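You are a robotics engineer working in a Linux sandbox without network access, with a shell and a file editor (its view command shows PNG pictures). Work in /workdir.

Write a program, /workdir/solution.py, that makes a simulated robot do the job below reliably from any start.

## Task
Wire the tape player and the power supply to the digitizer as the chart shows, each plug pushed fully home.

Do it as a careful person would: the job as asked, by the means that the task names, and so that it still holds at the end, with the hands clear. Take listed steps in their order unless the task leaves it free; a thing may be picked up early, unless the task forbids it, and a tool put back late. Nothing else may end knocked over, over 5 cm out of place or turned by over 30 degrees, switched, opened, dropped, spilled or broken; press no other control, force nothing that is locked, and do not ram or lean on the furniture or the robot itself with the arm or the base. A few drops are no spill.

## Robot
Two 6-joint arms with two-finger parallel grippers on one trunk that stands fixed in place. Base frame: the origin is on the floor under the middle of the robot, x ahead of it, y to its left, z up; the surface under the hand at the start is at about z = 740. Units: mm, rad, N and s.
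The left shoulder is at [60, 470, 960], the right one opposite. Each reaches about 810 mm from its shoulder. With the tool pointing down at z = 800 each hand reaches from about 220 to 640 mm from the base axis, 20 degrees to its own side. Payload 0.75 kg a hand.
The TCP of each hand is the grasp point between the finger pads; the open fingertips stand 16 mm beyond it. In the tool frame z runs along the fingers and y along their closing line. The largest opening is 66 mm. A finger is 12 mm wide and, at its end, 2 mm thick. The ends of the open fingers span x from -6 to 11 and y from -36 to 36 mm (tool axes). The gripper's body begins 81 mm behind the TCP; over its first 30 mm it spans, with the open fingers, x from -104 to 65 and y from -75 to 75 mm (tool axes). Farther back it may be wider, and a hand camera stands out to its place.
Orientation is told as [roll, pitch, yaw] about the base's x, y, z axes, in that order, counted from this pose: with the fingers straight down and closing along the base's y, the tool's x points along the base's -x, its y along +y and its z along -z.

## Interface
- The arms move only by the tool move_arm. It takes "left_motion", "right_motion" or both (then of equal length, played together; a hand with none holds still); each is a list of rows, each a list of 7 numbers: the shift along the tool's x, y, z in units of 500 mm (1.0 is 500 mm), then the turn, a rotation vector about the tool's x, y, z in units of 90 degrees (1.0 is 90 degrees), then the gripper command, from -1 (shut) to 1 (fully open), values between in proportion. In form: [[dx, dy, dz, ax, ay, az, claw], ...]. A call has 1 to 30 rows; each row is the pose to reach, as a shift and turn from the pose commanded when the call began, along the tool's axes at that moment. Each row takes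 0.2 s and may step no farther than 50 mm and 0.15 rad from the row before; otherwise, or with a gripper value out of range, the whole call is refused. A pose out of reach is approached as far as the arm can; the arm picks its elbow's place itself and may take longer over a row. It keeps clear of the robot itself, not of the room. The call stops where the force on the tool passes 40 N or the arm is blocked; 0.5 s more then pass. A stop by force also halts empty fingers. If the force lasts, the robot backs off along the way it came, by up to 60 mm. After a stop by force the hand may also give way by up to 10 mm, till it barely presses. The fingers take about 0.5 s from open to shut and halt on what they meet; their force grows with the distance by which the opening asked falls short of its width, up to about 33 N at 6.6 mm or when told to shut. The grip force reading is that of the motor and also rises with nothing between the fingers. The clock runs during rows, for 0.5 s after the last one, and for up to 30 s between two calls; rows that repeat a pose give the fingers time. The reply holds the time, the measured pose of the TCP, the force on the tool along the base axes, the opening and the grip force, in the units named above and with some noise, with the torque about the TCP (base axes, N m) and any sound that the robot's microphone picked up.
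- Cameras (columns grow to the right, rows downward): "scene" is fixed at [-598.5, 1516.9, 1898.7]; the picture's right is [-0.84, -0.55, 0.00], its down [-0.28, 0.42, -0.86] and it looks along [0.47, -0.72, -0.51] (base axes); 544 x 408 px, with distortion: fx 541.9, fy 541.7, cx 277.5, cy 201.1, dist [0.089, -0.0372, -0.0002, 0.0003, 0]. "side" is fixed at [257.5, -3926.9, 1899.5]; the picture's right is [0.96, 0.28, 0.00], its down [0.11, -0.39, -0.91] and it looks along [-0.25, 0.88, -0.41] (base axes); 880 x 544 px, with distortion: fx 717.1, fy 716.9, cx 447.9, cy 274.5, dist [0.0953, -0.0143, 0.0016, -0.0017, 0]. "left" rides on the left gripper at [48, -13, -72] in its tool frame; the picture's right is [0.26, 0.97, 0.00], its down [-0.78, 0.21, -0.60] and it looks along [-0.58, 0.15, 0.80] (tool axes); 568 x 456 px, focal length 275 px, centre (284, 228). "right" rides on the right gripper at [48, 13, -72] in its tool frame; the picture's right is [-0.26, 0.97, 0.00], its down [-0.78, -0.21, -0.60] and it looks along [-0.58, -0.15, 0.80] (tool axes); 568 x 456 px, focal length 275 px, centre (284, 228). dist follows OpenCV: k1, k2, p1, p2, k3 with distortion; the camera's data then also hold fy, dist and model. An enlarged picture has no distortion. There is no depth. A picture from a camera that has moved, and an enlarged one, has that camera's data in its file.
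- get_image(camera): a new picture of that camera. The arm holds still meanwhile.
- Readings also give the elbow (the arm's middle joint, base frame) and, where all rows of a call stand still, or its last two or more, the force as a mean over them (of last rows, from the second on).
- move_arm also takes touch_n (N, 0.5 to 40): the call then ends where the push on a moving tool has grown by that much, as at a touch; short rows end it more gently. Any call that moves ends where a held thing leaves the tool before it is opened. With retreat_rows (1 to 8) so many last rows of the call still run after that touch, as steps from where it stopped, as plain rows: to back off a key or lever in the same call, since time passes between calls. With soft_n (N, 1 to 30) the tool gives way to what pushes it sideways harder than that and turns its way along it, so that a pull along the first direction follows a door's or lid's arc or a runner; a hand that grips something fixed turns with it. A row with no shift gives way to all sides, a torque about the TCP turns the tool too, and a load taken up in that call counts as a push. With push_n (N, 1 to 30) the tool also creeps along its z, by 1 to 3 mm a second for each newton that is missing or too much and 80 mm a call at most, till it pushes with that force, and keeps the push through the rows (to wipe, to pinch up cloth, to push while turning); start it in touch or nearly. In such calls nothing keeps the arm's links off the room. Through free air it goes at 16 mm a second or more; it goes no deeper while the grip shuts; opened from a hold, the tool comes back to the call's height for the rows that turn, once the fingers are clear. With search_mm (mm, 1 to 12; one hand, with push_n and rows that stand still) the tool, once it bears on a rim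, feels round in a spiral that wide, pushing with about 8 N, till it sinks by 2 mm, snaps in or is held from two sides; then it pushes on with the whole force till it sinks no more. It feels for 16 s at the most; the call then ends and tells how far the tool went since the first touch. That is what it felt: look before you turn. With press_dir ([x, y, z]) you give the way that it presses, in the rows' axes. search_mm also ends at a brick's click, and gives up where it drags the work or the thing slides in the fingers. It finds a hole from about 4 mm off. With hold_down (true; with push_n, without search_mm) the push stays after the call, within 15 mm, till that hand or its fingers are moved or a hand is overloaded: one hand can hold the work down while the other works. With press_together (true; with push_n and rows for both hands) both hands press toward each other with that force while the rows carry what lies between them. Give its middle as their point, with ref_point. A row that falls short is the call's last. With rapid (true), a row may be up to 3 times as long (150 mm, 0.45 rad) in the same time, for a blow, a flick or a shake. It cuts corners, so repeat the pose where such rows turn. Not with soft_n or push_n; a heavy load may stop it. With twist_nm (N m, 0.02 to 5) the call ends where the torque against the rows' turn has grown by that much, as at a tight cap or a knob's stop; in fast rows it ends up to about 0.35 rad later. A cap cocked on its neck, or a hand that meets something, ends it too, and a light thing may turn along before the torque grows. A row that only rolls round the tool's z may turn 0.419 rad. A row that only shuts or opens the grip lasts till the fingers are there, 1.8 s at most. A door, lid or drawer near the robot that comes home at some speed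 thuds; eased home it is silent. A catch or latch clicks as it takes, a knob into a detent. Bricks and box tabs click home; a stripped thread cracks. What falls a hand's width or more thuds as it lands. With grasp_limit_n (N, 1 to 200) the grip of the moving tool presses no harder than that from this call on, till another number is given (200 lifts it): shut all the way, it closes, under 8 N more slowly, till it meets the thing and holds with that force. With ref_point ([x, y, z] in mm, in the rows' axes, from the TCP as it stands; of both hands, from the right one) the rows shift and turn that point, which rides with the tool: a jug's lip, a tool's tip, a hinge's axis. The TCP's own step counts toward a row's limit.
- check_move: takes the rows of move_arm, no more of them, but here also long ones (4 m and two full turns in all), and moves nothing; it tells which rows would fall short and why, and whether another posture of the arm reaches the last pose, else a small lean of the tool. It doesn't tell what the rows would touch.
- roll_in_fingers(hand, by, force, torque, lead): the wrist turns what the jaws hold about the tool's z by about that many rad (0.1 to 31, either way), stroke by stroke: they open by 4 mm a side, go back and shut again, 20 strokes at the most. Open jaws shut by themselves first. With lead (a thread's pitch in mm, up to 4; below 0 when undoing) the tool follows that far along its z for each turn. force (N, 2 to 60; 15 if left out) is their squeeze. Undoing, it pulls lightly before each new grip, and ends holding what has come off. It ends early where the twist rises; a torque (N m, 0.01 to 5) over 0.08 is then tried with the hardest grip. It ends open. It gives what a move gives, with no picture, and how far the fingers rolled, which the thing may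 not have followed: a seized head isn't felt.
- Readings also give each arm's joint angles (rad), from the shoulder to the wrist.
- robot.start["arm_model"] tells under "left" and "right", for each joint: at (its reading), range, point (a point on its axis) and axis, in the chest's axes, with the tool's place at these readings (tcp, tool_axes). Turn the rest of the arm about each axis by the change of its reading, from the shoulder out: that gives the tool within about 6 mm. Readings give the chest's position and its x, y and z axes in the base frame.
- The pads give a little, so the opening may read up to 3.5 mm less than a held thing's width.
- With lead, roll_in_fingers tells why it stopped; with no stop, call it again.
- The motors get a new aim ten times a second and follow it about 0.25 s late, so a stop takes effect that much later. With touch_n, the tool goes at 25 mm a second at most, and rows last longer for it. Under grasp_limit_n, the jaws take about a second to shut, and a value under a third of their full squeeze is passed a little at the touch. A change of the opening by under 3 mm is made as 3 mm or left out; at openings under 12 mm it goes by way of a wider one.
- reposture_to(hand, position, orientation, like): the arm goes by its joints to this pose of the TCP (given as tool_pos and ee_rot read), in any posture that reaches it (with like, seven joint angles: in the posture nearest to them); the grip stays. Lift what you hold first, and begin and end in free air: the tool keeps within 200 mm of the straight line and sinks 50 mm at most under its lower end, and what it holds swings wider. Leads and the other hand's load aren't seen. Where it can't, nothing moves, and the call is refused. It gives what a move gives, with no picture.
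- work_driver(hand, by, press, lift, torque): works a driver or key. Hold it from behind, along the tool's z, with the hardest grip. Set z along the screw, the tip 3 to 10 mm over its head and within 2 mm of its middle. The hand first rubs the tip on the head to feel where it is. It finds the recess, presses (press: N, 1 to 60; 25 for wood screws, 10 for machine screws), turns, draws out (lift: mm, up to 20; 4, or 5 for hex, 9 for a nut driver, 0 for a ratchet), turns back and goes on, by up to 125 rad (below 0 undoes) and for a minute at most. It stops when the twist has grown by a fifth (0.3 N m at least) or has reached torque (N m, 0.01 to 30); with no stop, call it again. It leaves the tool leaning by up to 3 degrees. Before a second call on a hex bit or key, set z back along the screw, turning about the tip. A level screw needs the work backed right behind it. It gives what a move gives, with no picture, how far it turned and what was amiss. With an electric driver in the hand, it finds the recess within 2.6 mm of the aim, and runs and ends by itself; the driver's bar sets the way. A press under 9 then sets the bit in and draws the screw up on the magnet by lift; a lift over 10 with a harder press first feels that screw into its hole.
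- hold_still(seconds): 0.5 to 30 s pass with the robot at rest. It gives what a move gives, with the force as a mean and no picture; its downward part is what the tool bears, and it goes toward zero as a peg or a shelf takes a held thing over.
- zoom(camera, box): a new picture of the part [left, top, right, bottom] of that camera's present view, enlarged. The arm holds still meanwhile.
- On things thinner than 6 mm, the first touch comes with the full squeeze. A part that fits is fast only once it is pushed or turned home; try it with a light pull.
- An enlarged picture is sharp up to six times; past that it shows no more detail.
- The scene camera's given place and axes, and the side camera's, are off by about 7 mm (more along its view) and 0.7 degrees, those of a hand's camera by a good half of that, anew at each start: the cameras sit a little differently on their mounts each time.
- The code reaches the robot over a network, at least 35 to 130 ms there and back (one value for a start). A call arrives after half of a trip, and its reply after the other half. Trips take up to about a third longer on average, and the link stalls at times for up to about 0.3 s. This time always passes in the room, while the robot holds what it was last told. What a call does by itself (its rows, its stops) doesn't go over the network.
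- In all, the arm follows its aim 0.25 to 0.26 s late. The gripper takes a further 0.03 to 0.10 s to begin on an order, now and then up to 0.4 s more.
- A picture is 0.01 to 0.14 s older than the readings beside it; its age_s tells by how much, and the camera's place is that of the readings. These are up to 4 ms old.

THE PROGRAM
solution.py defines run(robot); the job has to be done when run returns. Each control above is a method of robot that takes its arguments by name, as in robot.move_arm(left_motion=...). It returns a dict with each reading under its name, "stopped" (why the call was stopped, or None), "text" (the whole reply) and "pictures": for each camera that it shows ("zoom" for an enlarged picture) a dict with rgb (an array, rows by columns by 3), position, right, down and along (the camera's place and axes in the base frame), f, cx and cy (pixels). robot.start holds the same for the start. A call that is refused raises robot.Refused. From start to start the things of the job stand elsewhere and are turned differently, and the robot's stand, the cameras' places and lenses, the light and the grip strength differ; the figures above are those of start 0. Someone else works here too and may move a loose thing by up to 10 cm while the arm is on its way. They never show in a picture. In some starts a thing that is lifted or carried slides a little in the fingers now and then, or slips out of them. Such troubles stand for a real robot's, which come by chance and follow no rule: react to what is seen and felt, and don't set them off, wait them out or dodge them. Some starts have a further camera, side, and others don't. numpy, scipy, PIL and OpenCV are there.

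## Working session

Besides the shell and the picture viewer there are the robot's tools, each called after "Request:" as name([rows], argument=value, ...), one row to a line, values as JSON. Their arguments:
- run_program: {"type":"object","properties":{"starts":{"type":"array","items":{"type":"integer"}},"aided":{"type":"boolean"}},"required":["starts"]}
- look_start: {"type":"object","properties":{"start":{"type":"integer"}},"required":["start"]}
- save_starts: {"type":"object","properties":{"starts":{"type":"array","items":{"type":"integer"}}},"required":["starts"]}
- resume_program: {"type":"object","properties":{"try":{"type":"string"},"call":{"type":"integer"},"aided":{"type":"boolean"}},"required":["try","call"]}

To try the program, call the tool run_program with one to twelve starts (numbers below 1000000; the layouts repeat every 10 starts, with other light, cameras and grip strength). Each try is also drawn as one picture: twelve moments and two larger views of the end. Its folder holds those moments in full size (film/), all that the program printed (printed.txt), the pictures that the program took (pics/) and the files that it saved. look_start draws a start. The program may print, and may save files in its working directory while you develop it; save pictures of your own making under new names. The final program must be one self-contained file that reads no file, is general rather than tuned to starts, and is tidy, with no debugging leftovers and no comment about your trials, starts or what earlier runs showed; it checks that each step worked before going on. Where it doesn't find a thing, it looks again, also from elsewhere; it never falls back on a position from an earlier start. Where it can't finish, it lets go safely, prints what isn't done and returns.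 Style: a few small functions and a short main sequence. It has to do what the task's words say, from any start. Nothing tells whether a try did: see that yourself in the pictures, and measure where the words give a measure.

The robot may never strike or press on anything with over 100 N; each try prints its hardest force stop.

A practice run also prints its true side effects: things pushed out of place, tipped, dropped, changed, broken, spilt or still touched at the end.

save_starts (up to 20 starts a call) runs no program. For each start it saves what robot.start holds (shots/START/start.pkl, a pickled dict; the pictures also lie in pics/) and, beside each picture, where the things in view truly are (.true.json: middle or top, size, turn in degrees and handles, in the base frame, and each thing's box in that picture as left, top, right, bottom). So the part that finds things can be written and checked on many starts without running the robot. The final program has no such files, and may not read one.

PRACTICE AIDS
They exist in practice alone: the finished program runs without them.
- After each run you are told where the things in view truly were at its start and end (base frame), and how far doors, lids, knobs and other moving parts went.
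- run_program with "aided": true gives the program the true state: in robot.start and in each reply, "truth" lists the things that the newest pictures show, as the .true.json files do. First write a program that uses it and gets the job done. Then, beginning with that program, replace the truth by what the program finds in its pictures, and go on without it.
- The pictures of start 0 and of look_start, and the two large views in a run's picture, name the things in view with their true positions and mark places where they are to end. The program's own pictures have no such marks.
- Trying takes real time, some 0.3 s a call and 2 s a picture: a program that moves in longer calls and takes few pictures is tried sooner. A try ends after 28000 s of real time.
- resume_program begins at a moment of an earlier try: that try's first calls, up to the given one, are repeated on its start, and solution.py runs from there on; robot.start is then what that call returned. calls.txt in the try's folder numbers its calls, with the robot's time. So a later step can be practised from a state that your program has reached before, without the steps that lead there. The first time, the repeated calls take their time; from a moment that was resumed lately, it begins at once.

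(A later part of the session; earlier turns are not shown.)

```bash
cd /workdir && ls && wc -l src/*.py && cat dev/build.sh && cat src/a_base.py
```

```text
__pycache__
dev
pics
runs
shots
solution.py
src
start0
tmp
  314 src/a_base.py
  143 src/b_vision.py
  195 src/c_boxes.py
  198 src/d_plugs.py
  208 src/f_cell.py
   90 src/g_survey.py
  224 src/h_plan.py
  375 src/i_act.py
  110 src/z_main.py
 1857 total
#!/bin/bash
# build.sh [experiment file]  -> solution.py with development hooks
cd /workdir; cat src/*.py $1 dev/hook.py > solution.py; python3 -m py_compile solution.py && wc -l solution.py; date
"""Wire the tape player and the power supply to the digitizer as the chart shows.

The arms first calibrate their joints and cameras on the boxes. Each plug is then found,
gripped, measured in the fingers, lined up with its jack by eye, pushed home and checked.
Lengths are in mm, angles in rad, and poses are 4 x 4 matrices in the base frame.
"""
import collections
import contextlib
import itertools

import cv2
import numpy as np
from scipy.spatial.distance import cdist
from scipy.spatial.transform import Rotation

DEG = np.pi / 180
UP = np.array([0., 0., 1.])


class Trouble(Exception):
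    """A step did not work and has to be done over."""


class OutOfReach(Trouble):
    """No arm gets there."""


class Lost(Trouble):
    """A box is not where it was."""

    def __init__(self, box):
        super().__init__(f"the {box.name} is not where it was")
        self.box = box


# ---------------------------------------------------------------- poses

def pose(position=(0, 0, 0), turn=(0, 0, 0)):
    """The pose with this position and rotation vector."""
    T = np.eye(4)
    T[:3, :3], T[:3, 3] = cv2.Rodrigues(np.array(turn, float))[0], position
    return T


def pose_of_axes(position, axes):
    return pose(position, Rotation.from_matrix(np.transpose(axes)).as_rotvec())


def inv(T):
    return np.linalg.inv(T)


def carry(T, points):
    return points @ T[:3, :3].T + T[:3, 3]


def twist(T):
    """Position and rotation vector of a pose, as six numbers."""
    return np.r_[T[:3, 3], Rotation.from_matrix(T[:3, :3]).as_rotvec()]


def moved(T, step):
    """The pose after a shift and turn along its own axes."""
    return T @ pose(step[:3], step[3:])


def adjoint(T):
    """Maps small steps along the axes of T to the frame that T is given in."""
    R = T[:3, :3]
    return np.block([[R, np.cross(T[:3, 3], R.T).T], [0 * R, R]])


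def level(position, yaw):
    """An upright frame whose x axis has this heading."""
    return pose(position, UP * yaw)


def heading(v):
    return np.arctan2(v[1], v[0])


def wrap(angle):
    return (angle + np.pi) % (2 * np.pi) - np.pi


def unit(v):
    return v / np.maximum(np.linalg.norm(v, axis=-1, keepdims=True), 1e-9)


def hand(position, yaw, pitch=0., roll=0.):
    """A tool pose: fingers down, leaning by pitch toward the heading yaw."""
    return level(position, yaw) @ pose(turn=(roll, 0, 0)) @ pose(turn=(0, np.pi - pitch, 0))


def raised(T, dz):
    return pose(UP * dz) @ T


def spread(mm, degrees):
    """Standard deviations for the six numbers of a twist."""
    return np.r_[np.ones(3) * mm, np.ones(3) * degrees * DEG]


# ---------------------------------------------------------------- arms

JOINTS = [0, 1, 3, 4, 5, 6]
OPENING, HAND_LENGTH, ARM_LENGTH = 66., 199.7, 604.
PICTURE, FOCAL_LENGTH = np.array([568, 456]), 275.
ARM_PLAY = np.r_[np.array([1, 1, 1, 1.5, 1.5, 2.5]) * DEG, spread((2.5, 2.5, 6), .4)]
STILL = np.array([.5, .5, .7, 1.2, 1.2, 2.5]) / 1000
STIFFNESS = np.array([150, 265, 310, 53, 190, 50]) * 1000


class Arm:
    """One arm with its calibration: the tilt of its stand, joint offsets and the camera's mount."""

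    def __init__(self, robot, side):
        start, model = robot.start, robot.start["arm_model"][side]
        chest = np.array(start["chest position"])
        self.robot, self.side, self.reply = robot, side, start
        self.home = np.array(model["at"])[JOINTS]
        self.limits = np.array(model["range"])[JOINTS]
        self.points = np.array(model["point"])[JOINTS] + chest
        self.axes = unit(np.array(model["axis"])[JOINTS])
        self.home_tool = pose_of_axes(model["tcp"] + chest, model["tool_axes"])
        self.shoulder = self.points[1]
        self.stand, self.offset, self.sag = np.eye(4), np.zeros(6), np.zeros(6)
        self.aim = self.joint_readings()
        self.given_mount = inv(self.tool_reading()) @ camera_reading(start["pictures"][side])
        self.mount = self.given_mount
        self.opening, self.heard, self.astray = OPENING, "", False

    def chain(self, q):
        """Tool pose, a point on each joint's axis, and the Jacobian in the tool's axes."""
        T, points, axes = self.stand, [], []
        for point, axis, angle in zip(self.points, self.axes, q - self.home):
            points.append(carry(T, point))
            axes.append(T[:3, :3] @ axis)
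            joint = pose(turn=axis * angle)
            joint[:3, 3] = point - joint[:3, :3] @ point
            T = T @ joint
        T = T @ self.home_tool
        points, axes, R = np.array(points), np.array(axes), T[:3, :3]
        return T, points, np.hstack([np.cross(axes, T[:3, 3] - points) @ R, axes @ R]).T

    def tool_at(self, q):
        return self.chain(q)[0]

    def solve(self, target, q=None):
        """Joint angles for a tool pose, with the elbow up; None if it is out of reach."""
        if q is None:
            azimuth = heading(target[:3, 3] - HAND_LENGTH * target[:3, 2] - self.shoulder)
            here = heading(self.home_tool[:3, 3] - self.shoulder)
            roll = wrap(heading(np.cross(target[:3, 1], UP)) - azimuth)
            q = np.array([self.home[0] + self.axes[0, 2] * wrap(azimuth - here), .4, 1.5, 0, 1.1,
                          roll * np.sign(self.axes[5, 2])])
        if np.linalg.norm(target[:3, 3] - HAND_LENGTH * target[:3, 2] - carry(self.stand, self.shoulder)) > ARM_LENGTH:
            return None
        scale = np.array([1, 1, 1, 200, 200, 200])
        for _ in range(40):
            T, _, J = self.chain(q)
            error, J = twist(inv(T) @ target) * scale, J * scale[:, None]
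            if np.abs(error).max() < .01:
                return q
            step = np.linalg.solve(J.T @ J + 4 * np.eye(6), J.T @ error)
            q = q + step * min(1, .4 / np.abs(step).max())
        return None

    def read(self, name):
        return np.array(self.reply[f"{self.side}_{name}"])

    def tool_reading(self):
        turn = Rotation.from_euler("xyz", self.read("ee_rot")).as_rotvec()
        return self.stand @ pose(self.read("tool_pos"), turn) @ pose(turn=(0, np.pi, 0))

    def joint_readings(self):
        """The joint readings, freed of their rounding by the finer reading of the tool."""
        rounded = self.read("joint angles")[JOINTS]
        T, _, J = self.chain(rounded)
        J = J / spread(.1, .05)[:, None]
        error = twist(inv(T) @ self.tool_reading()) / spread(.1, .05)
        return rounded + np.linalg.solve(J.T @ J + np.eye(6) / .0005 ** 2, J.T @ error)

    def joints(self):
        return self.joint_readings() + self.offset

    def tool(self):
        return self.tool_at(self.joints())

    def call(self, control, aim, **arguments):
        """Use a control that sends the joints to this aim, and keep its reply and what was heard."""
        try:
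            self.reply = control(**arguments)
        except self.robot.Refused as refusal:
            raise Trouble(refusal) from None
        self.heard += self.reply.get("heard", "")
        self.aim, self.astray = aim, self.astray or "out of reach" in self.reply["text"]
        if self.reply["stopped"]:
            self.aim, self.astray = self.joint_readings(), True
            raise Trouble(self.reply["stopped"])

    def rows_between(self, a, b, stride):
        """The step between two near postures, as a share of what one row may take."""
        step = twist(inv(self.tool_at(a)) @ self.tool_at(b)).reshape(2, 3)
        return max(np.linalg.norm(step, axis=1) / (stride, .135))

    def send(self, path):
        """Command these joint angles, a row each, or more where the step is too long for one."""
        units = np.r_[[500] * 3, [np.pi / 2] * 3]
        path = [q for a, b in zip([self.aim + self.offset, *path], path)
                for q in np.linspace(a, b, int(self.rows_between(a, b, 43)) + 2)[1:]]
        for i in range(0, len(path), 30):
            start, aims = inv(self.tool_at(self.aim)), np.array(path[i:i + 30]) - self.offset
            rows = [[*twist(start @ self.tool_at(q)) / units, 2 * self.opening / OPENING - 1] for q in aims]
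            self.call(self.robot.move_arm, aims[-1], **{f"{self.side}_motion": np.array(rows).tolist()})

    def follow(self, postures, stride=40.):
        """Command a smooth way through these joint angles, at most stride mm a row."""
        corners = np.array([self.aim + self.offset, *postures])
        fine = np.vstack([corners[:1]] + [np.linspace(a, b, 9)[1:] for a, b in zip(corners, corners[1:])])
        length = np.cumsum([0] + [self.rows_between(a, b, stride) + 1e-6 for a, b in zip(fine, fine[1:])])
        times = np.linspace(0, 1, int(1.5 * length[-1]) + 2)[1:]
        way = np.r_[3 * times ** 2 - 2 * times ** 3, 1, 1] * length[-1]
        self.send(np.transpose([np.interp(way, length, angles) for angles in fine.T]))

    def friction(self, q):
        """Middle and half width of the band by which the command can lead the joints at rest."""
        joints = self.chain(q)[1]
        reach = np.linalg.norm((joints[4] - joints[1])[:2])
        return (self.sag + np.array([0, 8 - .069 * reach, -6, 0, 0, 0]) / 1000,
                np.array([2.3, 7 + .028 * reach, 4.5, 2, 2.7, 2.2]) / 1000)

    def move(self, postures, stride):
        """Go through these joint angles, leading by what friction takes."""
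        before, path = self.joints(), []
        for a, b in zip([before, *postures], postures):
            way = np.where(np.abs(b - a) > STILL, np.sign(b - a), 0)
            middle, band = self.friction(b)
            path += [a + middle + way * band, b + middle + way * band]
        self.follow(path, stride)
        self.sag = np.clip(self.sag + .4 * np.abs(way) * np.clip(b - self.joints(), -.008, .008), -.015, .015)

    def posture(self, target, near):
        q = self.solve(target, near)
        if q is None:
            raise OutOfReach(f"the {self.side} arm can't reach")
        return q

    def glide(self, target, stride=15.):
        """Move the tool to a pose along a straight line."""
        start, postures = self.tool(), [self.joints()]
        step = twist(inv(start) @ target)
        for part in np.linspace(0, 1, int(np.linalg.norm(step[:3]) / 25) + 2)[1:]:
            postures.append(self.posture(moved(start, step * part), postures[-1]))
        self.move(postures[1:], stride)

    def jacobian(self, point):
        """How a point of the tool moves, and the tool turns, with each joint; in the base's axes."""
        T, _, J = self.chain(self.joints())
        return adjoint(pose(carry(T, np.zeros(3)) - carry(T, point))) @ np.kron(np.eye(2), T[:3, :3]) @ J

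    def stiffness(self, way, point):
        """The force, in N a mm, with which a point of the tool resists along this way."""
        return 1 / ((way @ self.jacobian(point)[:3]) ** 2 / STIFFNESS).sum()

    def lead(self, shift, force, point, turn=(0, 0, 0)):
        """The command for a small shift and turn of a point of the tool, against friction and against a force there."""
        q, J = self.joints(), self.jacobian(point)
        change, (middle, band) = np.linalg.solve(J, np.r_[shift, turn]), self.friction(q)
        edge = np.clip(change / np.linalg.norm(shift) / .0005, -1, 1)
        return q + middle + edge * band + change + force @ J[:3] / STIFFNESS

    def settle(self, target, points, tolerance, tries=6):
        """Bring the tool to a pose, till these points of it are within the tolerance; gives what is left."""
        def miss():
            return np.linalg.norm((carry(self.tool(), points) - carry(target, points)) / tolerance, axis=-1).max()
        for _ in range(tries):
            if miss() < 1 or self.astray:
                break
            self.glide(target, stride=10)
        return miss()

    def grip(self, opening):
        """Set the fingers with the arm at rest; gives the width that they stop at."""
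        self.opening = opening
        self.send([self.aim + self.offset] * 5)
        return float(self.read("grip_width"))

    def reposture(self, q):
        """Let the robot find its own way to these joint angles."""
        T = inv(self.stand) @ self.tool_at(q - self.offset)
        turn = Rotation.from_matrix((T @ pose(turn=(0, np.pi, 0)))[:3, :3]).as_euler("xyz")
        self.call(self.robot.reposture_to, q - self.offset, hand=self.side, position=T[:3, 3].tolist(),
                  orientation=turn.tolist(), like=np.insert(q - self.offset, 2, 0).tolist())
        self.astray = False

    def look(self, box=None):
        """A picture from the hand's camera, enlarged if a box is given."""
        if box is None:
            picture = self.robot.get_image(camera=self.side)["pictures"][self.side]
        else:
            picture = self.robot.zoom(camera=self.side, box=[int(v) for v in box])["pictures"]["zoom"]
        return View(self, picture)

    def look_at(self, point, zoom):
        """A picture enlarged so many times round a point."""
        x, y, z = carry(inv(self.tool() @ self.mount), point)
        half = PICTURE / zoom / 2
        middle = np.clip(PICTURE / 2 + FOCAL_LENGTH * np.array([x, y]) / max(z, 1), half, PICTURE - half)
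        return self.look((*(middle - half), *(middle + half)))


def camera_reading(picture):
    return pose_of_axes(picture["position"], [picture[k] for k in ("right", "down", "along")])
```

```bash
cd /workdir && cat src/i_act.py
```

```text
# ---------------------------------------------------------------- handling the plugs

PAD = np.array([3.5, 0, 10])


def grasp(cell, arm, q, opening):
    """Bring the fingers down to a posture and shut them; gives the width that they hold."""
    target = arm.tool_at(q)
    upward = unit(np.cross(np.cross(target[:3, 1], UP), target[:3, 1]))
    arm.opening = opening
    cell.travel(cell.use(arm), cell.above(arm, q, target[2, 3] - cell.table + 50))
    arm.glide(pose(15 * upward) @ target)
    arm.settle(pose(15 * upward) @ target, PAD, np.array([1.5, 1.5, 3]), 3)
    miss = arm.settle(target, PAD, np.array([1.5, 1.5, .7]), 4)
    note("descended", miss, carry(arm.tool(), PAD) - carry(target, PAD), quiet=miss < 1.5)
    if miss > 6:
        raise Trouble("the fingers did not get down")
    return arm.grip(0)


def let_go(arm):
    """Take the load off the arm, open the fingers and draw them back."""
    arm.glide(arm.tool())
    arm.grip(max(arm.opening, RELEASE_OPENING))
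    arm.glide(moved(arm.tool(), (0, 0, -35, 0, 0, 0)))
    arm.opening = OPENING


def measure(view, plug, held, play):
    """The frame of the held plug in the tool's, from a view; None if it isn't seen there."""
    clear = view.finger_free([np.sign(view.arm.mount[1, 3])], .2)
    fit = plug.fit_in(view, view.tool() @ held, play, clear, pivots=(-4, 4, -8, 8, -13))
    note("held", view.width, fit.count, fit.quality, twist(inv(view.tool() @ held) @ fit.pose()) / spread(1, 1), fit=fit, quiet=fit.quality > .6)
    return view.arm.mount @ fit.relative if 9.5 < view.width < 13.3 and fit.quality > .4 else None


def look_in_hand(arm, plug, held):
    view = arm.look_at(carry(arm.tool() @ held, MIDDLE), 2.5)
    held = measure(view, plug, held, spread((2, .7, 1.5), (.5, 4, 1.5)))
    if held is None:
        raise Trouble(f"the {plug.colour} plug is not held well")
    return held


def pick(cell, arm, plug, pitch, goal):
    """Grip a lying plug after a close look at it, and lift it a little. Gives its frame in the tool's."""
    cell.tried_grips.append(plug.middle())
    look_closely(cell, arm, plug.frame)
    fresh = [new for new in cell.loose(plug.colour) if np.linalg.norm(new.middle() - plug.middle()) < 20]
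    same = fresh and fresh[0] is not plug and fresh[0].covered <= plug.covered
    way = same and way_to_pick(cell, arm, fresh[0], pitch, goal)
    if not way:
        raise Trouble(f"the {plug.colour} plug does not lie as it did")
    forget(cell, cell.loose(plug.colour))
    note("pick", way.opening, way.roll / DEG, fresh[0].frame[2, 0], quiet=way.opening < 25 and not way.roll and not fresh[0].frame[2, 0])
    width = grasp(cell, arm, way.q, way.opening)
    if not 9.5 < width < 13.3:
        raise Trouble(f"the fingers shut to {width} mm on the {plug.colour} plug")
    arm.glide(pose(30 * UP - 20 * (arm.tool() @ way.held)[:3, 0] * (1, 1, 0)) @ arm.tool())
    return way.held


def lay_down(cell, arm, colour, held):
    """Lay the held plug down, if possible where an arm can take it straight to its jack."""
    place, q = way_to_lay(cell, arm, colour, held)
    note("laying down", place, heading((arm.tool_at(q) @ held)[:3, 0]) / DEG)
    wonder_about(cell, place, 90)
    cell.travel(arm, cell.above(arm, q, 50))
    arm.glide(arm.tool_at(q))
    let_go(arm)


def best_pull(cell, end, frames):
    pull = cheapest(itertools.islice(ways_to_pull(cell, end, frames), 10))
    if not pull:
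        raise Trouble(f"the {end.colour} lead can't be drawn clear")
    return pull[1:]


def drag(arm, shift):
    """Draw what is held over the table, but no farther than it comes along lightly."""
    start = arm.tool()
    for part in np.linspace(0, 1, int(np.linalg.norm(shift) / 15) + 2):
        target = pose(15 * UP + part * shift) @ start
        arm.glide(target)
        if np.linalg.norm((arm.tool() - target)[:3, 3]) > 7:
            note("drag held back", part)
            break
    arm.glide(raised(arm.tool(), start[2, 3] + 5 - arm.tool()[2, 3]))


def pull_clear(cell, end):
    """Draw a lead's end, which can't be gripped well where it is, into the open."""
    cell.tried_pulls.append(end.middle())
    look_over(cell, end.middle())
    arm, _, _, frame = best_pull(cell, end, cell.cables[end.colour])
    look_closely(cell, arm, frame @ pose(-MIDDLE))
    fresh = [other for other in cell.cables[end.colour] if np.linalg.norm((other - frame)[:3, 3]) < 40]
    arm, grip, shift, frame = best_pull(cell, end, fresh)
    note("PULL", end.colour, end.middle(), arm.side, frame[:3, 3], grip.opening, shift)
    cell.tried_pulls.append(frame[:3, 3])
    width = grasp(cell, arm, grip.q, grip.opening)
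    note("pinch", width)
    if width < 1:
        raise Trouble(f"the fingers missed the {end.colour} lead")
    forget(cell, cell.loose(end.colour))
    wonder_about(cell, np.linspace(end.middle(), frame[:3, 3] + shift, 5), 70)
    drag(arm, shift)
    note("pulled", arm.read("grip_width"))
    let_go(arm)


# ---------------------------------------------------------------- plugging in

AIMS = [(0, 0), (0, 1.2), (0, -1.2), (1.2, 0), (-1.2, 0)]
RIM, ENTERED, HOME_GAP, MOST_SHOVE = 1.3, 3., 2., 15.
MOST_PUSH, HOLDING_FORCE = 23., 21.


class Insertion:
    """A held plug on its way into a jack. Its depth is that of the pin's tip behind the box's front."""

    def __init__(self, cell, arm, plug, held, box, roll):
        self.cell, self.arm, self.plug, self.held, self.box, self.roll = cell, arm, plug, held, box, roll
        self.jack, self.point = box.jack(plug.colour), np.array([plug.pin, 0, 0])
        self.inside = plug.colour in box.filled

    def tip(self):
        """The depth, and how far the tip is to the left of the hole and over it."""
        return carry(inv(self.jack) @ self.arm.tool() @ self.held, self.point)

    def tool_for(self, depth, aim=(0, 0)):
        return rolled(self.jack @ pose((depth - self.plug.pin, *aim)), self.roll) @ inv(self.held)

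    def look(self):
        """Find the plug and the jack anew in one close view; False if either is unclear.

        With the pin inside, the box is also sought where the plug may have pushed it to.
        """
        arm, plug = self.arm, self.plug
        view = arm.look_at((arm.tool() @ self.held)[:3, 3], 1.9)
        held = measure(view, plug, self.held, spread((.7, .3, .5), (.2, 1, .5)))
        if held is None:
            return False
        view.hide([carry(view.tool() @ held, plug.hull())] + self.box.plug_bodies(but=plug.colour))
        pushed = [level(carry(view.tool() @ held, np.array([gap, 0, 0])), heading(self.jack[:3, 0])) for gap in (8, 4, 0)]
        fits = [self.box.fit_jack(view, plug.colour, guess, spread((2, 1.5, .7), (.2, .2, 1.2)))
                for guess in [self.jack] + pushed * self.inside]
        fit = max(fits, key=lambda fit: fit.count * fit.quality)
        note("tip", carry(inv(fit.pose()) @ view.tool() @ held, self.point), fit.count, fit.quality, (twist(inv(self.jack) @ fit.pose()) / spread(1, 1))[[0, 1, 2, 5]], fit=fit)
        if fit.quality < .5:
            return False
        self.held, self.jack = held, fit.pose()
        self.inside = bool(self.tip()[0] > ENTERED and (self.inside or np.linalg.norm(self.tip()[1:]) < 2))
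        self.box.place_by_jack(plug.colour, self.jack)
        return True

    def push(self, shift, forces):
        """Shift the plug along the jack's axes and push it in with these forces, a row each."""
        parts = np.clip(np.arange(len(forces)) / 2 - .5, .001, 1)
        self.arm.send([self.lead(np.multiply(shift, part), (force, 0, 0)) for part, force in zip(parts, forces)])

    def lead(self, shift, force, turn=(0, 0, 0)):
        axes = self.jack[:3, :3]
        return self.arm.lead(axes @ shift, axes @ force, carry(self.held, GRIPPED), axes @ turn)

    def has_room(self):
        """Whether the hand can still bring the plug home, which may have pivoted in the fingers."""
        q = self.arm.solve(self.tool_for(self.plug.pin), self.arm.joints())
        return q is not None and self.cell.room(self.arm, q, RELEASE_OPENING) > -1

    def line_up(self, aim):
        """Bring the tip to just before the hole, with the plug along the jack's axis."""
        for attempt in range(7):
            if self.look():
                depth, *offset = self.tip()
                askew = np.linalg.norm((inv(self.jack) @ self.arm.tool() @ self.held)[1:3, 0]) / DEG
                if -5.5 < depth < -1.3 and np.linalg.norm(np.subtract(offset, aim)) < 1.2 and askew < 1 + attempt / 3:
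                    return True
                if not self.has_room():
                    break
                self.arm.settle(self.tool_for(-3.3, aim), carry(self.held, self.point * [[1], [-2]]), .7, 4)
        return False

    def feed(self, aim=(0, 0)):
        """Steer the tip off the rim and slide the pin in as far as it goes lightly. True if it is in."""
        for firmer in range(5):
            depth, *offset = self.tip()
            if self.inside or np.linalg.norm(offset) > 3:
                break
            forward, push = (4 - depth, 2) if depth < -RIM else (1.2, 2 + firmer) if depth < RIM else (2.5, 5 + firmer)
            self.push((forward, *np.subtract(aim, offset) * (not self.inside)), [0, 0, push, push, push])
            if not self.look():
                break
        return self.inside

    def enter(self):
        """Set the pin into the hole; where it stays on the rim, try a little beside."""
        for aim in AIMS:
            if not self.line_up(aim):
                return False
            if self.feed(aim):
                return True
            self.arm.glide(self.tool_for(-6, aim), stride=4)
        return False

    def draw_out(self):
        """Draw a plug that is not home out of the jack. True if it came."""
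        for pull in (4, 9):
            self.push((-self.tip()[0] / 2 - 3, 0, 0), [0, -pull, -pull, -pull, 0, 0])
            if self.look() and not self.inside:
                return True
        return False

    def slant(self, pin):
        """The shift and turn of the hand that would set the plug straight behind a pin with this offset.

        The plug pivots between the pads, so the hand need not turn about their line.
        """
        tool = inv(self.jack) @ self.arm.tool()
        turn = np.cross((tool @ self.held)[:3, 0], (1, 0, 0))
        return pin - carry(tool @ self.held, GRIPPED)[1:], turn - tool[:3, 1] * (turn @ tool[:3, 1])

    def stroke(self, slides):
        """Push in small steps, and harder only while the plug is straight and stuck. True if it went home."""
        heard, start, push, side, trace = len(self.arm.heard), self.jack, 4., np.zeros(2), []
        fine = np.clip(1.5 * self.arm.stiffness(start[:3, 0], carry(self.held, GRIPPED)), .7, 2) if slides else 2
        seen, home = self.tip(), False
        for _ in range(45):
            depth, (aside, turn) = self.tip()[0], self.slant(seen[1:])
            side += aside - np.clip(aside, -.3, .3)
            self.arm.send([self.lead((.8, *aside), (push, *side), turn)])
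            trace.append("\n   F%.1f %s d%.1f e%s" % (push, side, self.tip()[0], self.slant(seen[1:])[0]))
            trace[-1] += " R%.0f" % (self.arm.read("force") @ -self.jack[:3, 0])
            snapped = "snap" in self.arm.heard[heard:]
            if abs(self.tip()[0] - seen[0]) > .7 and not snapped:
                jack = self.jack
                if not self.look():
                    break
                seen = self.tip()
                push -= 2 * ((inv(jack) @ self.jack)[0, 3] > 1)
                trace[-1] += " SEEN %s ang %s box %s" % (seen, np.degrees((inv(self.jack) @ self.arm.tool() @ self.held)[1:3, 0]), (twist(inv(start) @ self.jack) / spread(1, 1))[[0, 1, 5]])
            elif self.tip()[0] < depth + .4 and np.linalg.norm(self.slant(seen[1:])[0]) < .6:
                push += 2 if push < 8 else fine
            home = snapped or seen[0] > self.plug.pin - .3
            if home or push > MOST_PUSH or (inv(start) @ self.jack)[0, 3] > MOST_SHOVE:
                break
        note("push", push, fine, self.tip()[0], home, *trace)
        self.push((1, 0, 0), [push / 2, 3])
        return self.look() and self.tip()[0] > self.plug.pin - 1 or "snap" in self.arm.heard[heard:]

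    def go_home(self, slides):
        """Push till the plug is heard to snap or seen to be home; after a vain stroke it is set in anew."""
        return self.stroke(slides) or self.draw_out() and self.enter() and self.stroke(slides)


@contextlib.contextmanager
def steadied(helper, over, down):
    """Press a box onto the table with a hand's shut fingertips."""
    try:
        helper.opening = 0
        helper.follow([over])
        helper.glide(helper.tool_at(down))
        for shift, force in ((HOVER + 2, 2), (1, HOLDING_FORCE)):
            helper.send([helper.lead(-shift * UP * part, -force * UP * part, FINGERTIP) for part in (.01, .4, .8, 1, 1)])
        note("steady", helper.side, carry(helper.tool(), FINGERTIP) - carry(helper.tool_at(down), FINGERTIP) + HOVER * UP, helper.read("force"))
        yield
    finally:
        helper.glide(helper.tool_at(over))
        helper.follow([rest_posture(helper)])
        helper.opening = OPENING


def push_home(cell, insertion):
    """Push a plug home whose pin is in the jack.

    A light box is held by the other hand or, where that can't get there, by leaning a little on the plug.
    """
    arm, box = insertion.arm, insertion.box
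    steady = box.light and way_to_steady(cell, arm, arm.joints(), box, insertion.plug.colour)
    with steadied(cell.other(arm), *steady) if steady else contextlib.nullcontext():
        return insertion.go_home(box.light and not steady)


def plug_in(cell, insertion):
    """Push the held plug home and let go of it. One that stays outside the jack is drawn back."""
    arm, box, colour, home = insertion.arm, insertion.box, insertion.plug.colour, False
    try:
        if insertion.look() and insertion.feed() if insertion.inside else insertion.enter():
            home = push_home(cell, insertion)
    finally:
        cell.doubts = [jack for jack in cell.doubts if jack != (box, colour)]
        if insertion.inside:
            box.filled.add(colour)
            cell.doubts += [(box, colour)] * (not home)
            let_go(arm)
        else:
            box.filled.discard(colour)
            arm.glide(pose(-20 * box.frame[:3, 0]) @ arm.tool(), stride=5)
    if not insertion.inside:
        raise Trouble(f"the {colour} plug did not go into the {box.name}")


@contextlib.contextmanager
def carrying(cell, arm, colour, held):
    """Lay the plug down afterwards if it is still in the hand."""
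    try:
        yield
    finally:
        if not arm.opening:
            wonder_about(cell, arm.tool()[:3, 3], 150)
            if arm.read("grip_width") > 1:
                lay_down(cell, arm, colour, held)


def approach(cell, arm, plug, held, box):
    """Carry the held plug to over its jack and find both anew. Gives the way to insert it."""
    last = None
    for _ in range(5):
        way, jack = way_to_insert(cell, arm, box, plug.colour, held, gap=.5), box.jack(plug.colour)
        if not way:
            raise Trouble(f"the {plug.colour} plug can't go into the {box.name} as it is held")
        if last is not None and np.linalg.norm((jack - last)[:3, 3]) < 15:
            return way
        last, over = jack, arm.solve(pose(-50 * jack[:3, 0]) @ arm.tool_at(way.q), way.q)
        cell.travel(arm, cell.above(arm, way.q if over is None else over, TRAVEL_HEIGHT))
        held = look_in_hand(arm, plug, held)
        if not box.find_in(arm.look_at(jack[:3, 3], 1.2).hide([carry(arm.tool() @ held, plug.hull())])):
            break
    raise Lost(box)


def wire(cell, plug, arm, pitch, goal):
    """Take a plug to its jack or, with no goal, to a place from which it can go there."""
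    note("JOB", plug.colour, plug.middle(), arm.side, pitch / DEG, goal is not None and cell.next_box(plug.colour).name)
    box, held = cell.next_box(plug.colour), pick(cell, arm, plug, pitch, goal)
    with carrying(cell, arm, plug.colour, held):
        if goal is not None:
            way = approach(cell, arm, plug, look_in_hand(arm, plug, held), box)
            note("roll", way.roll / DEG)
            insertion = Insertion(cell, arm, plug, way.held, box, way.roll)
            arm.glide(pose(25 * UP - 12 * box.frame[:3, 0]) @ insertion.tool_for(-12), stride=25)
            arm.glide(insertion.tool_for(-12))
            plug_in(cell, insertion)


def push_again(cell, box, colour):
    """Grip a plug that stands out of its jack, if possible with an arm that the other can help, and push it home."""
    grips = grips_in_jack(cell, box, colour)
    if not grips:
        raise OutOfReach(f"the {colour} plug in the {box.name} is out of reach")
    unhelped = {arm: box.light and not way_to_steady(cell, arm, way.q, box, colour) for arm, way in grips.items()}
    arm = min(grips, key=lambda arm: grips[arm].cost + 3 * unhelped[arm])
    note("AGAIN", colour, box.name, arm.side)
    gap, way = gap_at(cell, box, colour, [arm]), grips[arm]
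    if gap is None:
        raise Trouble(f"the {colour} plug was not seen in the {box.name}")
    plug = Plug(colour, rolled(box.jack(colour), way.roll) @ pose((-gap, 0, 0)))
    grasp(cell, arm, arm.posture(plug.frame @ inv(way.held), way.q), PICK_OPENING)
    insertion = Insertion(cell, arm, plug, look_in_hand(arm, plug, way.held), box, way.roll)
    with carrying(cell, arm, colour, way.held):
        plug_in(cell, insertion)


def check_seat(cell, box, colour):
    """Look at a plug in a jack; one that stands out is pushed again, one that is gone is sought anew."""
    gap = gap_at(cell, box, colour)
    if gap is not None and gap > HOME_GAP:
        return push_again(cell, box, colour)
    cell.doubts.remove((box, colour))
    if gap is None:
        box.filled.remove(colour)
        wonder_about(cell, box.jack(colour)[:3, 3], 200)
```

```bash
cd /workdir && cat src/h_plan.py src/z_main.py
```

```text
# ---------------------------------------------------------------- choosing the grips

PITCHES = np.array([24, 33, 42, 16, 50]) * DEG
PICK_ROLLS = np.array([0, 10, -10, 20, -20]) * DEG
PICK_SKEWS = np.array([0, 20, -20, 35, -35]) * DEG
PINCH_SKEWS = np.array([0, 25, -25, 45, -45]) * DEG
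JACK_ROLLS = np.array([0] + [sign * roll for roll in (10, 20, 30, 38, 44, 49, 54) for sign in (1, -1)]) * DEG
PICK_OPENING, RELEASE_OPENING = 24., 20.
FINGERTIP, HOVER = np.array([0, 0, 16.]), 8.
PULL, HAND_OVER = 10., 12.
SHORTEST_CABLE, LONGEST_TRAIL = 300., 220.

Way = collections.namedtuple("Way", "cost q opening held roll")


def rolled(frame, roll):
    return frame @ pose(turn=(roll, 0, 0))


def hold(pitch, roll=0., spare=1.):
    """A plug's frame in the tool's, when gripped with the fingertips that much over the table."""
    z = 16 * np.cos(pitch) + 8.3 * np.sin(pitch) + (8.5 * np.sin(abs(roll)) + spare - PLUG_RADIUS) / np.cos(roll)
    return inv(hand(GRIPPED + (3.2 / np.cos(pitch) - z * np.tan(pitch), 0, z), 0, pitch))


def cheapest(options):
    """The option whose first item is least, or None if that is infinite."""
    best = min(options, key=lambda option: option[0], default=(np.inf,))
    return best if best[0] < np.inf else None


def swing(arm, a, b):
    """The cost of the hand's turn about the vertical between two postures; a long turn would loop a lead."""
    turn = 0 if a is None or b is None else abs((b - a)[[0, 5]] @ arm.axes[[0, 5], 2])
    return turn if turn < 210 * DEG else np.inf


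def best_way(cell, arm, options, goal=None, gap=2.):
    """The best of these options, each a cost of its own, the plug's frame, its roll, its hold and the opening."""
    ways = []
    for cost, frame, roll, held, opening in options:
        if all(way.cost > cost for way in ways):
            q = arm.solve(rolled(frame, roll) @ inv(held))
            ways.append(Way(cost + cell.strain(arm, q, opening, gap) + swing(arm, q, goal), q, opening, held, roll))
    return cheapest(ways)


def way_to_grip(cell, arm, place, pitch, spare, rolls, skews, goal=None):
    """The best way to grip what lies along the x axis of a frame, at its origin. A skew grip turns it."""
    return best_way(cell, arm, [(6 * (abs(roll) + abs(skew)), place @ pose(turn=UP * skew) @ pose(-GRIPPED), roll,
                                 hold(pitch, roll, spare), PICK_OPENING + 22 * abs(np.tan(skew)))
                                for skew in skews for roll in rolls], goal)


def way_to_pick(cell, arm, plug, pitch, goal, skews=PICK_SKEWS):
    """The best way to grip a lying plug and go on to a goal posture; the fingertips stay over the cables beside it."""
    spare, rolls = (4., [0]) if plug.crowded else (1., PICK_ROLLS)
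    return way_to_grip(cell, arm, plug.frame @ pose(GRIPPED), pitch, spare, rolls, skews, goal)


def way_to_insert(cell, arm, box, colour, held, gap=2.):
    """The best way to bring a held plug home in a jack."""
    options = [(2 * abs(roll), box.jack(colour), roll, held, RELEASE_OPENING) for roll in JACK_ROLLS]
    return best_way(cell, arm, options, gap=gap)


def ways_to_insert(cell, box, colour):
    ways = {(arm, pitch): way_to_insert(cell, arm, box, colour, hold(pitch)) for arm in cell.arms for pitch in PITCHES}
    return {grip: way for grip, way in ways.items() if way}


def way_to_steady(cell, arm, q, box, colour):
    """The other arm's postures over a box and just short of pressing on it, while this one is in posture q."""
    helper, busy, options = cell.other(arm), limbs(arm, q, RELEASE_OPENING), []
    for x, y in itertools.product((25, 55), np.linspace(-1, 1, 5) * (box.width / 2 - 18)):
        spot = carry(box.frame, np.array([x, y, box.height + HOVER]))
        for turn, pitch, spin in np.array(list(itertools.product((0, -30, 30), (20, 35, 50, 65), (0, -60, 60)))) * DEG:
            down = helper.solve(hand(spot, heading(spot - helper.shoulder) + turn, pitch) @ pose(-FINGERTIP, UP * spin))
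            options.append((cell.strain(helper, down, 0, 0) + abs(y - box.jacks[colour]) / 40 + abs(turn) + abs(spin) / 2, down))
    for cost, down in sorted(options, key=lambda option: option[0]):
        if cost > 9:
            return None
        over = cell.above(helper, down, box.height + 80)
        way = np.vstack([np.linspace(down, over, 3), np.linspace(over, rest_posture(helper), 8)])
        fingers, body, _ = limbs(helper, down, 0)
        if (min(cell.player.distance(fingers).min(), cell.gaps(body).min()) > HOVER + 6
                and all(apart(busy, limbs(helper, between, 0)) > 40 for between in way)
                and all(cell.room(helper, between, 0) > 20 for between in way[2:])):
            return over, down


def grips_in_jack(cell, box, colour):
    """For each arm that can do so, the best way to grip a plug that is in a jack."""
    filled, box.filled = box.filled, box.filled - {colour}
    ways = sorted(ways_to_insert(cell, box, colour).items(), key=lambda item: -item[1].cost - item[0][1])
    box.filled = filled
    return {arm: way for (arm, _), way in ways}


def colours_due(cell):
    """The ways into the jacks whose turn it is, by colour; a plug that would be in another's way waits."""
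    jacks = [(box, colour) for box, colour in cell.open_jacks() if box is cell.digitizer] or cell.open_jacks()
    ways = {colour: ways_to_insert(cell, box, colour) for box, colour in jacks}

    def rooms(box, colour):
        others = [ways[other] for other in box.jacks if other != colour and ways.get(other)]
        return np.array([max(cell.room(arm, way.q, way.opening) for (arm, _), way in other.items()) for other in others])

    def hinders(box, colour):
        before = rooms(box, colour)
        box.filled.add(colour)
        after = rooms(box, colour)
        box.filled.remove(colour)
        return (after < np.minimum(before - .5, 6)).any()
    return {colour: ways[colour] for box, colour in jacks if not hinders(box, colour)} or ways


def span(cell, colour):
    """From the jack that a lead goes to next to its other one."""
    box = cell.next_box(colour)
    other = next(other for other in cell.boxes if colour in other.jacks and other is not box)
    return (other.jack(colour) - box.jack(colour))[:3, 3]


def is_far_end(cell, plug):
    """Whether the lead would cross itself with this plug in the jack that it goes to next."""
    return any((plug.middle() - end.middle()) @ span(cell, plug.colour) > 0 for end in cell.loose(plug.colour))


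def jobs(cell, plug, ways, skews=PICK_SKEWS):
    """Each way to grip a plug: cost, arm, pitch, and the posture at the jack if it can go there by one of these ways."""
    for arm, pitch in itertools.product(cell.arms, PITCHES):
        options, way = [(HAND_OVER, None)], ways.get((arm, pitch))
        options += [(way.cost - cheapest(ways.values()).cost, way.q)] if way else []
        for cost, goal in options:
            pick = way_to_pick(cell, arm, plug, pitch, goal, skews)
            if not pick:
                break
            yield cost + .6 * pick.cost + 3 * abs(pitch - PITCHES[0]) + 2 * plug.crowded, arm, pitch, goal


def effort(cell, colour, place, yaw, ways):
    """What it would cost to take a plug that lay like this to its jack."""
    plug = Plug(colour, level(place, yaw) @ pose(-MIDDLE))
    return min((cost for cost, *_ in jobs(cell, plug, ways, [0])), default=np.inf)


def awkwardness(cell, colour, points):
    """How badly these places suit a loose plug: it should lie free, well on the table and near its jack."""
    front = carry(cell.next_box(colour).jack(colour), np.array([-150, 0, 0]))
    out = np.min([box.distance(points) for box in cell.boxes], axis=0)
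    return (3 * nearness(points, cell.places, 30) @ cell.clutter - 3 * nearness(points, front, 250)[:, 0]
            + 5 * (1 - ramp(cell.gaps(points + 40 * UP), 30, 100)) + 20 * ramp(out, 170, 220))


def on_leash(cell, colour, points, start, spare):
    """Which points a part of a lead, with that much cable beyond it, can go to with no pull on a seated plug."""
    free = np.ones(len(points), bool)
    for box in (box for box in cell.boxes if colour in box.filled):
        spans = np.linalg.norm(np.vstack([points, start]) - carry(box.jack(colour), np.array([-60, 0, -30])), axis=1)
        free = spans[:-1] < max(spans[-1] - 10, SHORTEST_CABLE - 60 - spare)
    return free


def open_points(cell):
    points = cell.places * (1, 1, 0) + (cell.table + PLUG_RADIUS) * UP
    return points[(cell.gaps(points + 40 * UP) > 50) & (np.min([box.distance(points) for box in cell.boxes], axis=0) < 230)]


def ways_to_lay(cell, arm, colour, held, takers):
    """Place, heading and posture of ways to lay the held plug down for one of these arms, the best first."""
    now, points = arm.tool() @ held, open_points(cell)
    points = points[on_leash(cell, colour, points, now[:3, 3], 0)]
    reaches = cdist(points, [taker.shoulder for taker in takers or cell.arms]).min(axis=1)
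    costs = awkwardness(cell, colour, points) + np.linalg.norm(points - now[:3, 3], axis=1) / 400
    costs += 8 * ramp(reaches, 580, 740)
    for place, turn in itertools.product(points[np.argsort(costs)[:240:3]], (0, 45, -45, 90, -90, 135, -135)):
        yaw = heading(now[:3, 0]) + turn * DEG
        q = arm.solve(level(place + 2 * UP, yaw) @ pose(-MIDDLE) @ inv(held))
        if cell.strain(arm, q, PICK_OPENING) < 2 and swing(arm, q, arm.joints()) < np.pi:
            yield place, yaw, q


def way_to_lay(cell, arm, colour, held):
    """The place and posture to lay the held plug down so that it is easy to take to its jack."""
    ways, options = ways_to_insert(cell, cell.next_box(colour), colour), []
    for place, yaw, q in itertools.islice(ways_to_lay(cell, arm, colour, held, {taker for taker, _ in ways}), 120):
        options.append((min(effort(cell, colour, place, yaw, ways), 99) + len(options) / 30, place, q))
        if cheapest(options)[0] < 4 + len(options) / 10:
            break
    if not options:
        raise Trouble(f"there is no place for the {colour} plug")
    return cheapest(options)[1:]


def shifts_to_pull(cell, end, start):
    """Cost and shift of the best pulls from a point of a lead that draw its end into the open."""
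    trail, goals = np.linalg.norm(start - end.middle()), open_points(cell)
    spans = np.linalg.norm(goals - end.middle(), axis=1)
    goals = goals[on_leash(cell, end.colour, goals, start, trail) & (spans > trail + 50) & (spans < trail + 170)]
    ways = unit(goals - end.middle())
    costs = awkwardness(cell, end.colour, goals - trail * ways) + np.linalg.norm(goals - start, axis=1) / 100
    costs += 3 * np.maximum(ways @ end.frame[:3, 0] + .3, 0)
    return [(costs[k], goals[k] - start) for k in np.argsort(costs)[:30:3]]


def ways_to_pull(cell, end, frames):
    """Cost, arm, grip, shift and frame of pulls on those of these parts of a lead that lie nearest to its end."""
    for frame in sorted(frames, key=lambda frame: np.linalg.norm(frame[:3, 3] - end.middle())):
        start = frame[:3, 3]
        if np.linalg.norm(start - end.middle()) > LONGEST_TRAIL:
            return
        extra = np.linalg.norm(start - end.middle()) / 40 + 4 * nearness(start, cell.tried_pulls, 15).sum()
        for arm in cell.arms:
            grips = [way_to_grip(cell, arm, frame @ pose(turn=UP * turn), pitch, -.5, [0], PINCH_SKEWS)
                     for turn in (0, np.pi) for pitch in np.array([10, 25, 40]) * DEG]
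            grip = cheapest(filter(None, grips))
            for cost, shift in shifts_to_pull(cell, end, start) if grip else ():
                way = [arm.solve(pose(shift * part + 15 * UP) @ arm.tool_at(grip.q), grip.q) for part in (.3, .6, 1)]
                if all(cell.strain(arm, q, PICK_OPENING) < 6 for q in way):
                    yield cost + extra + grip.cost / 2, arm, grip, shift, frame
                    break


# ---------------------------------------------------------------- the job

MOST_STEPS, MOST_TROUBLES = 70, 18


def seek_end(cell, colour):
    """Look everywhere for a missing plug; if it stays hidden, draw it out by its cable."""
    for box in cell.open_boxes(colour):
        if gap_at(cell, box, colour) is not None:
            box.filled.add(colour)
            return cell.doubts.append((box, colour))
    wonder_about_all(cell)
    survey(cell)
    known = [plug.middle() for plug in cell.loose(colour)]
    known += [box.jack(colour)[:3, 3] for box in cell.boxes if colour in box.filled]
    points = np.array([frame[:3, 3] for frame in cell.cables[colour]]).reshape(-1, 3)
    if len(known) < 2 and len(points):
        start = known[0] if known else points.mean(axis=0)
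        spans = np.linalg.norm(points - start, axis=1)
        likely = (nearness(points, points, 30).sum(axis=1) > 2.2) & (spans < SHORTEST_CABLE + 120)
        last = points[np.argmax(spans * likely - 150 * nearness(points, cell.tried_pulls, 60).sum(axis=1))]
        pull_clear(cell, Plug(colour, level(last, heading(last - start)) @ pose((64, 0, 0))))


def steps_for(cell, colour, ways):
    """Cost, function and arguments of what can be done for a lead. It had better wait if it would bury a plug."""
    front = carry(cell.next_box(colour).jack(colour), np.array([-90, 0, 0]))
    others = [plug.middle() for plug in cell.plugs if plug.colour != colour]
    buried = nearness(others, np.linspace(front, front + span(cell, colour), 8), 80).max(axis=1).sum()
    missing = len(cell.loose(colour)) < len(cell.open_boxes(colour))
    delay = np.linalg.norm(span(cell, colour)) / 35 + buried * (2 if cell.next_box(colour) is cell.digitizer else 12)
    for plug in cell.loose(colour):
        own, rank = list(jobs(cell, plug, ways)), delay + 6 * missing + 14 * is_far_end(cell, plug)
        grips, pulls = (nearness(plug.middle(), tried, 15).sum() for tried in (cell.tried_grips, cell.tried_pulls))
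        for cost, *job in own:
            yield rank + cost + 5 * grips + 12 * plug.covered, wire, (plug, *job)
        yield rank + PULL + 4 * pulls + 8 * bool(own) * (not plug.covered), pull_clear, (plug,)
    if missing:
        yield delay + 22, seek_end, (colour,)


def next_step(cell):
    """Do the easiest thing that gets a loose plug nearer to home."""
    survey(cell)
    cost, step, arguments = cheapest(step for due in colours_due(cell).items() for step in steps_for(cell, *due))
    note("STEP", step.__name__, cost)
    step(cell, *arguments)


def recover(cell, trouble):
    """Open the hands, and find a box that has gone astray."""
    for arm in cell.arms:
        if arm.opening < OPENING:
            with contextlib.suppress(Trouble):
                let_go(arm)
    if isinstance(trouble, Lost):
        with contextlib.suppress(Trouble):
            locate(cell, trouble.box)


def advance(cell):
    """Take the next step. After the last one, and after a plug was heard to pop out, all seats are in doubt."""
    if cell.doubts:
        return check_seat(cell, *cell.doubts[0])
    try:
        next_step(cell)
    finally:
        if not cell.open_jacks() or any("pop" in arm.heard for arm in cell.arms):
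            cell.doubts += [jack for jack in cell.filled_jacks() if jack not in cell.doubts]
        for arm in cell.arms:
            arm.heard = ""


def wire_all(cell):
    """Work till every plug is seen to be home."""
    troubles = 0
    for _ in range(MOST_STEPS):
        if not cell.open_jacks() and not cell.doubts:
            return
        try:
            advance(cell)
        except Trouble as trouble:
            note("TROUBLE", trouble)
            troubles += 1
            recover(cell, trouble)
            if troubles >= MOST_TROUBLES:
                break
    raise Trouble("too many steps went wrong")


def run(robot):
    cell = Cell(robot)
    try:
        for arm in cell.arms:
            cell.park(arm)
        spot_boxes(cell)
        calibrate_arms(cell)
        cell.supply.frame = cell.digitizer.frame @ pose((0, -240, 0))
        locate(cell, cell.supply)
        wonder_about_all(cell)
        wire_all(cell)
        print("All plugs are home.")
    except Trouble as trouble:
        undone = ", ".join(f"{colour} on the {box.name}" for box, colour in cell.open_jacks() + cell.doubts)
        print(f"Not done: {trouble}. Empty or not seen to be home: {undone}.")
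    for arm in cell.arms:
        with contextlib.suppress(Trouble):
            cell.park(arm)
```

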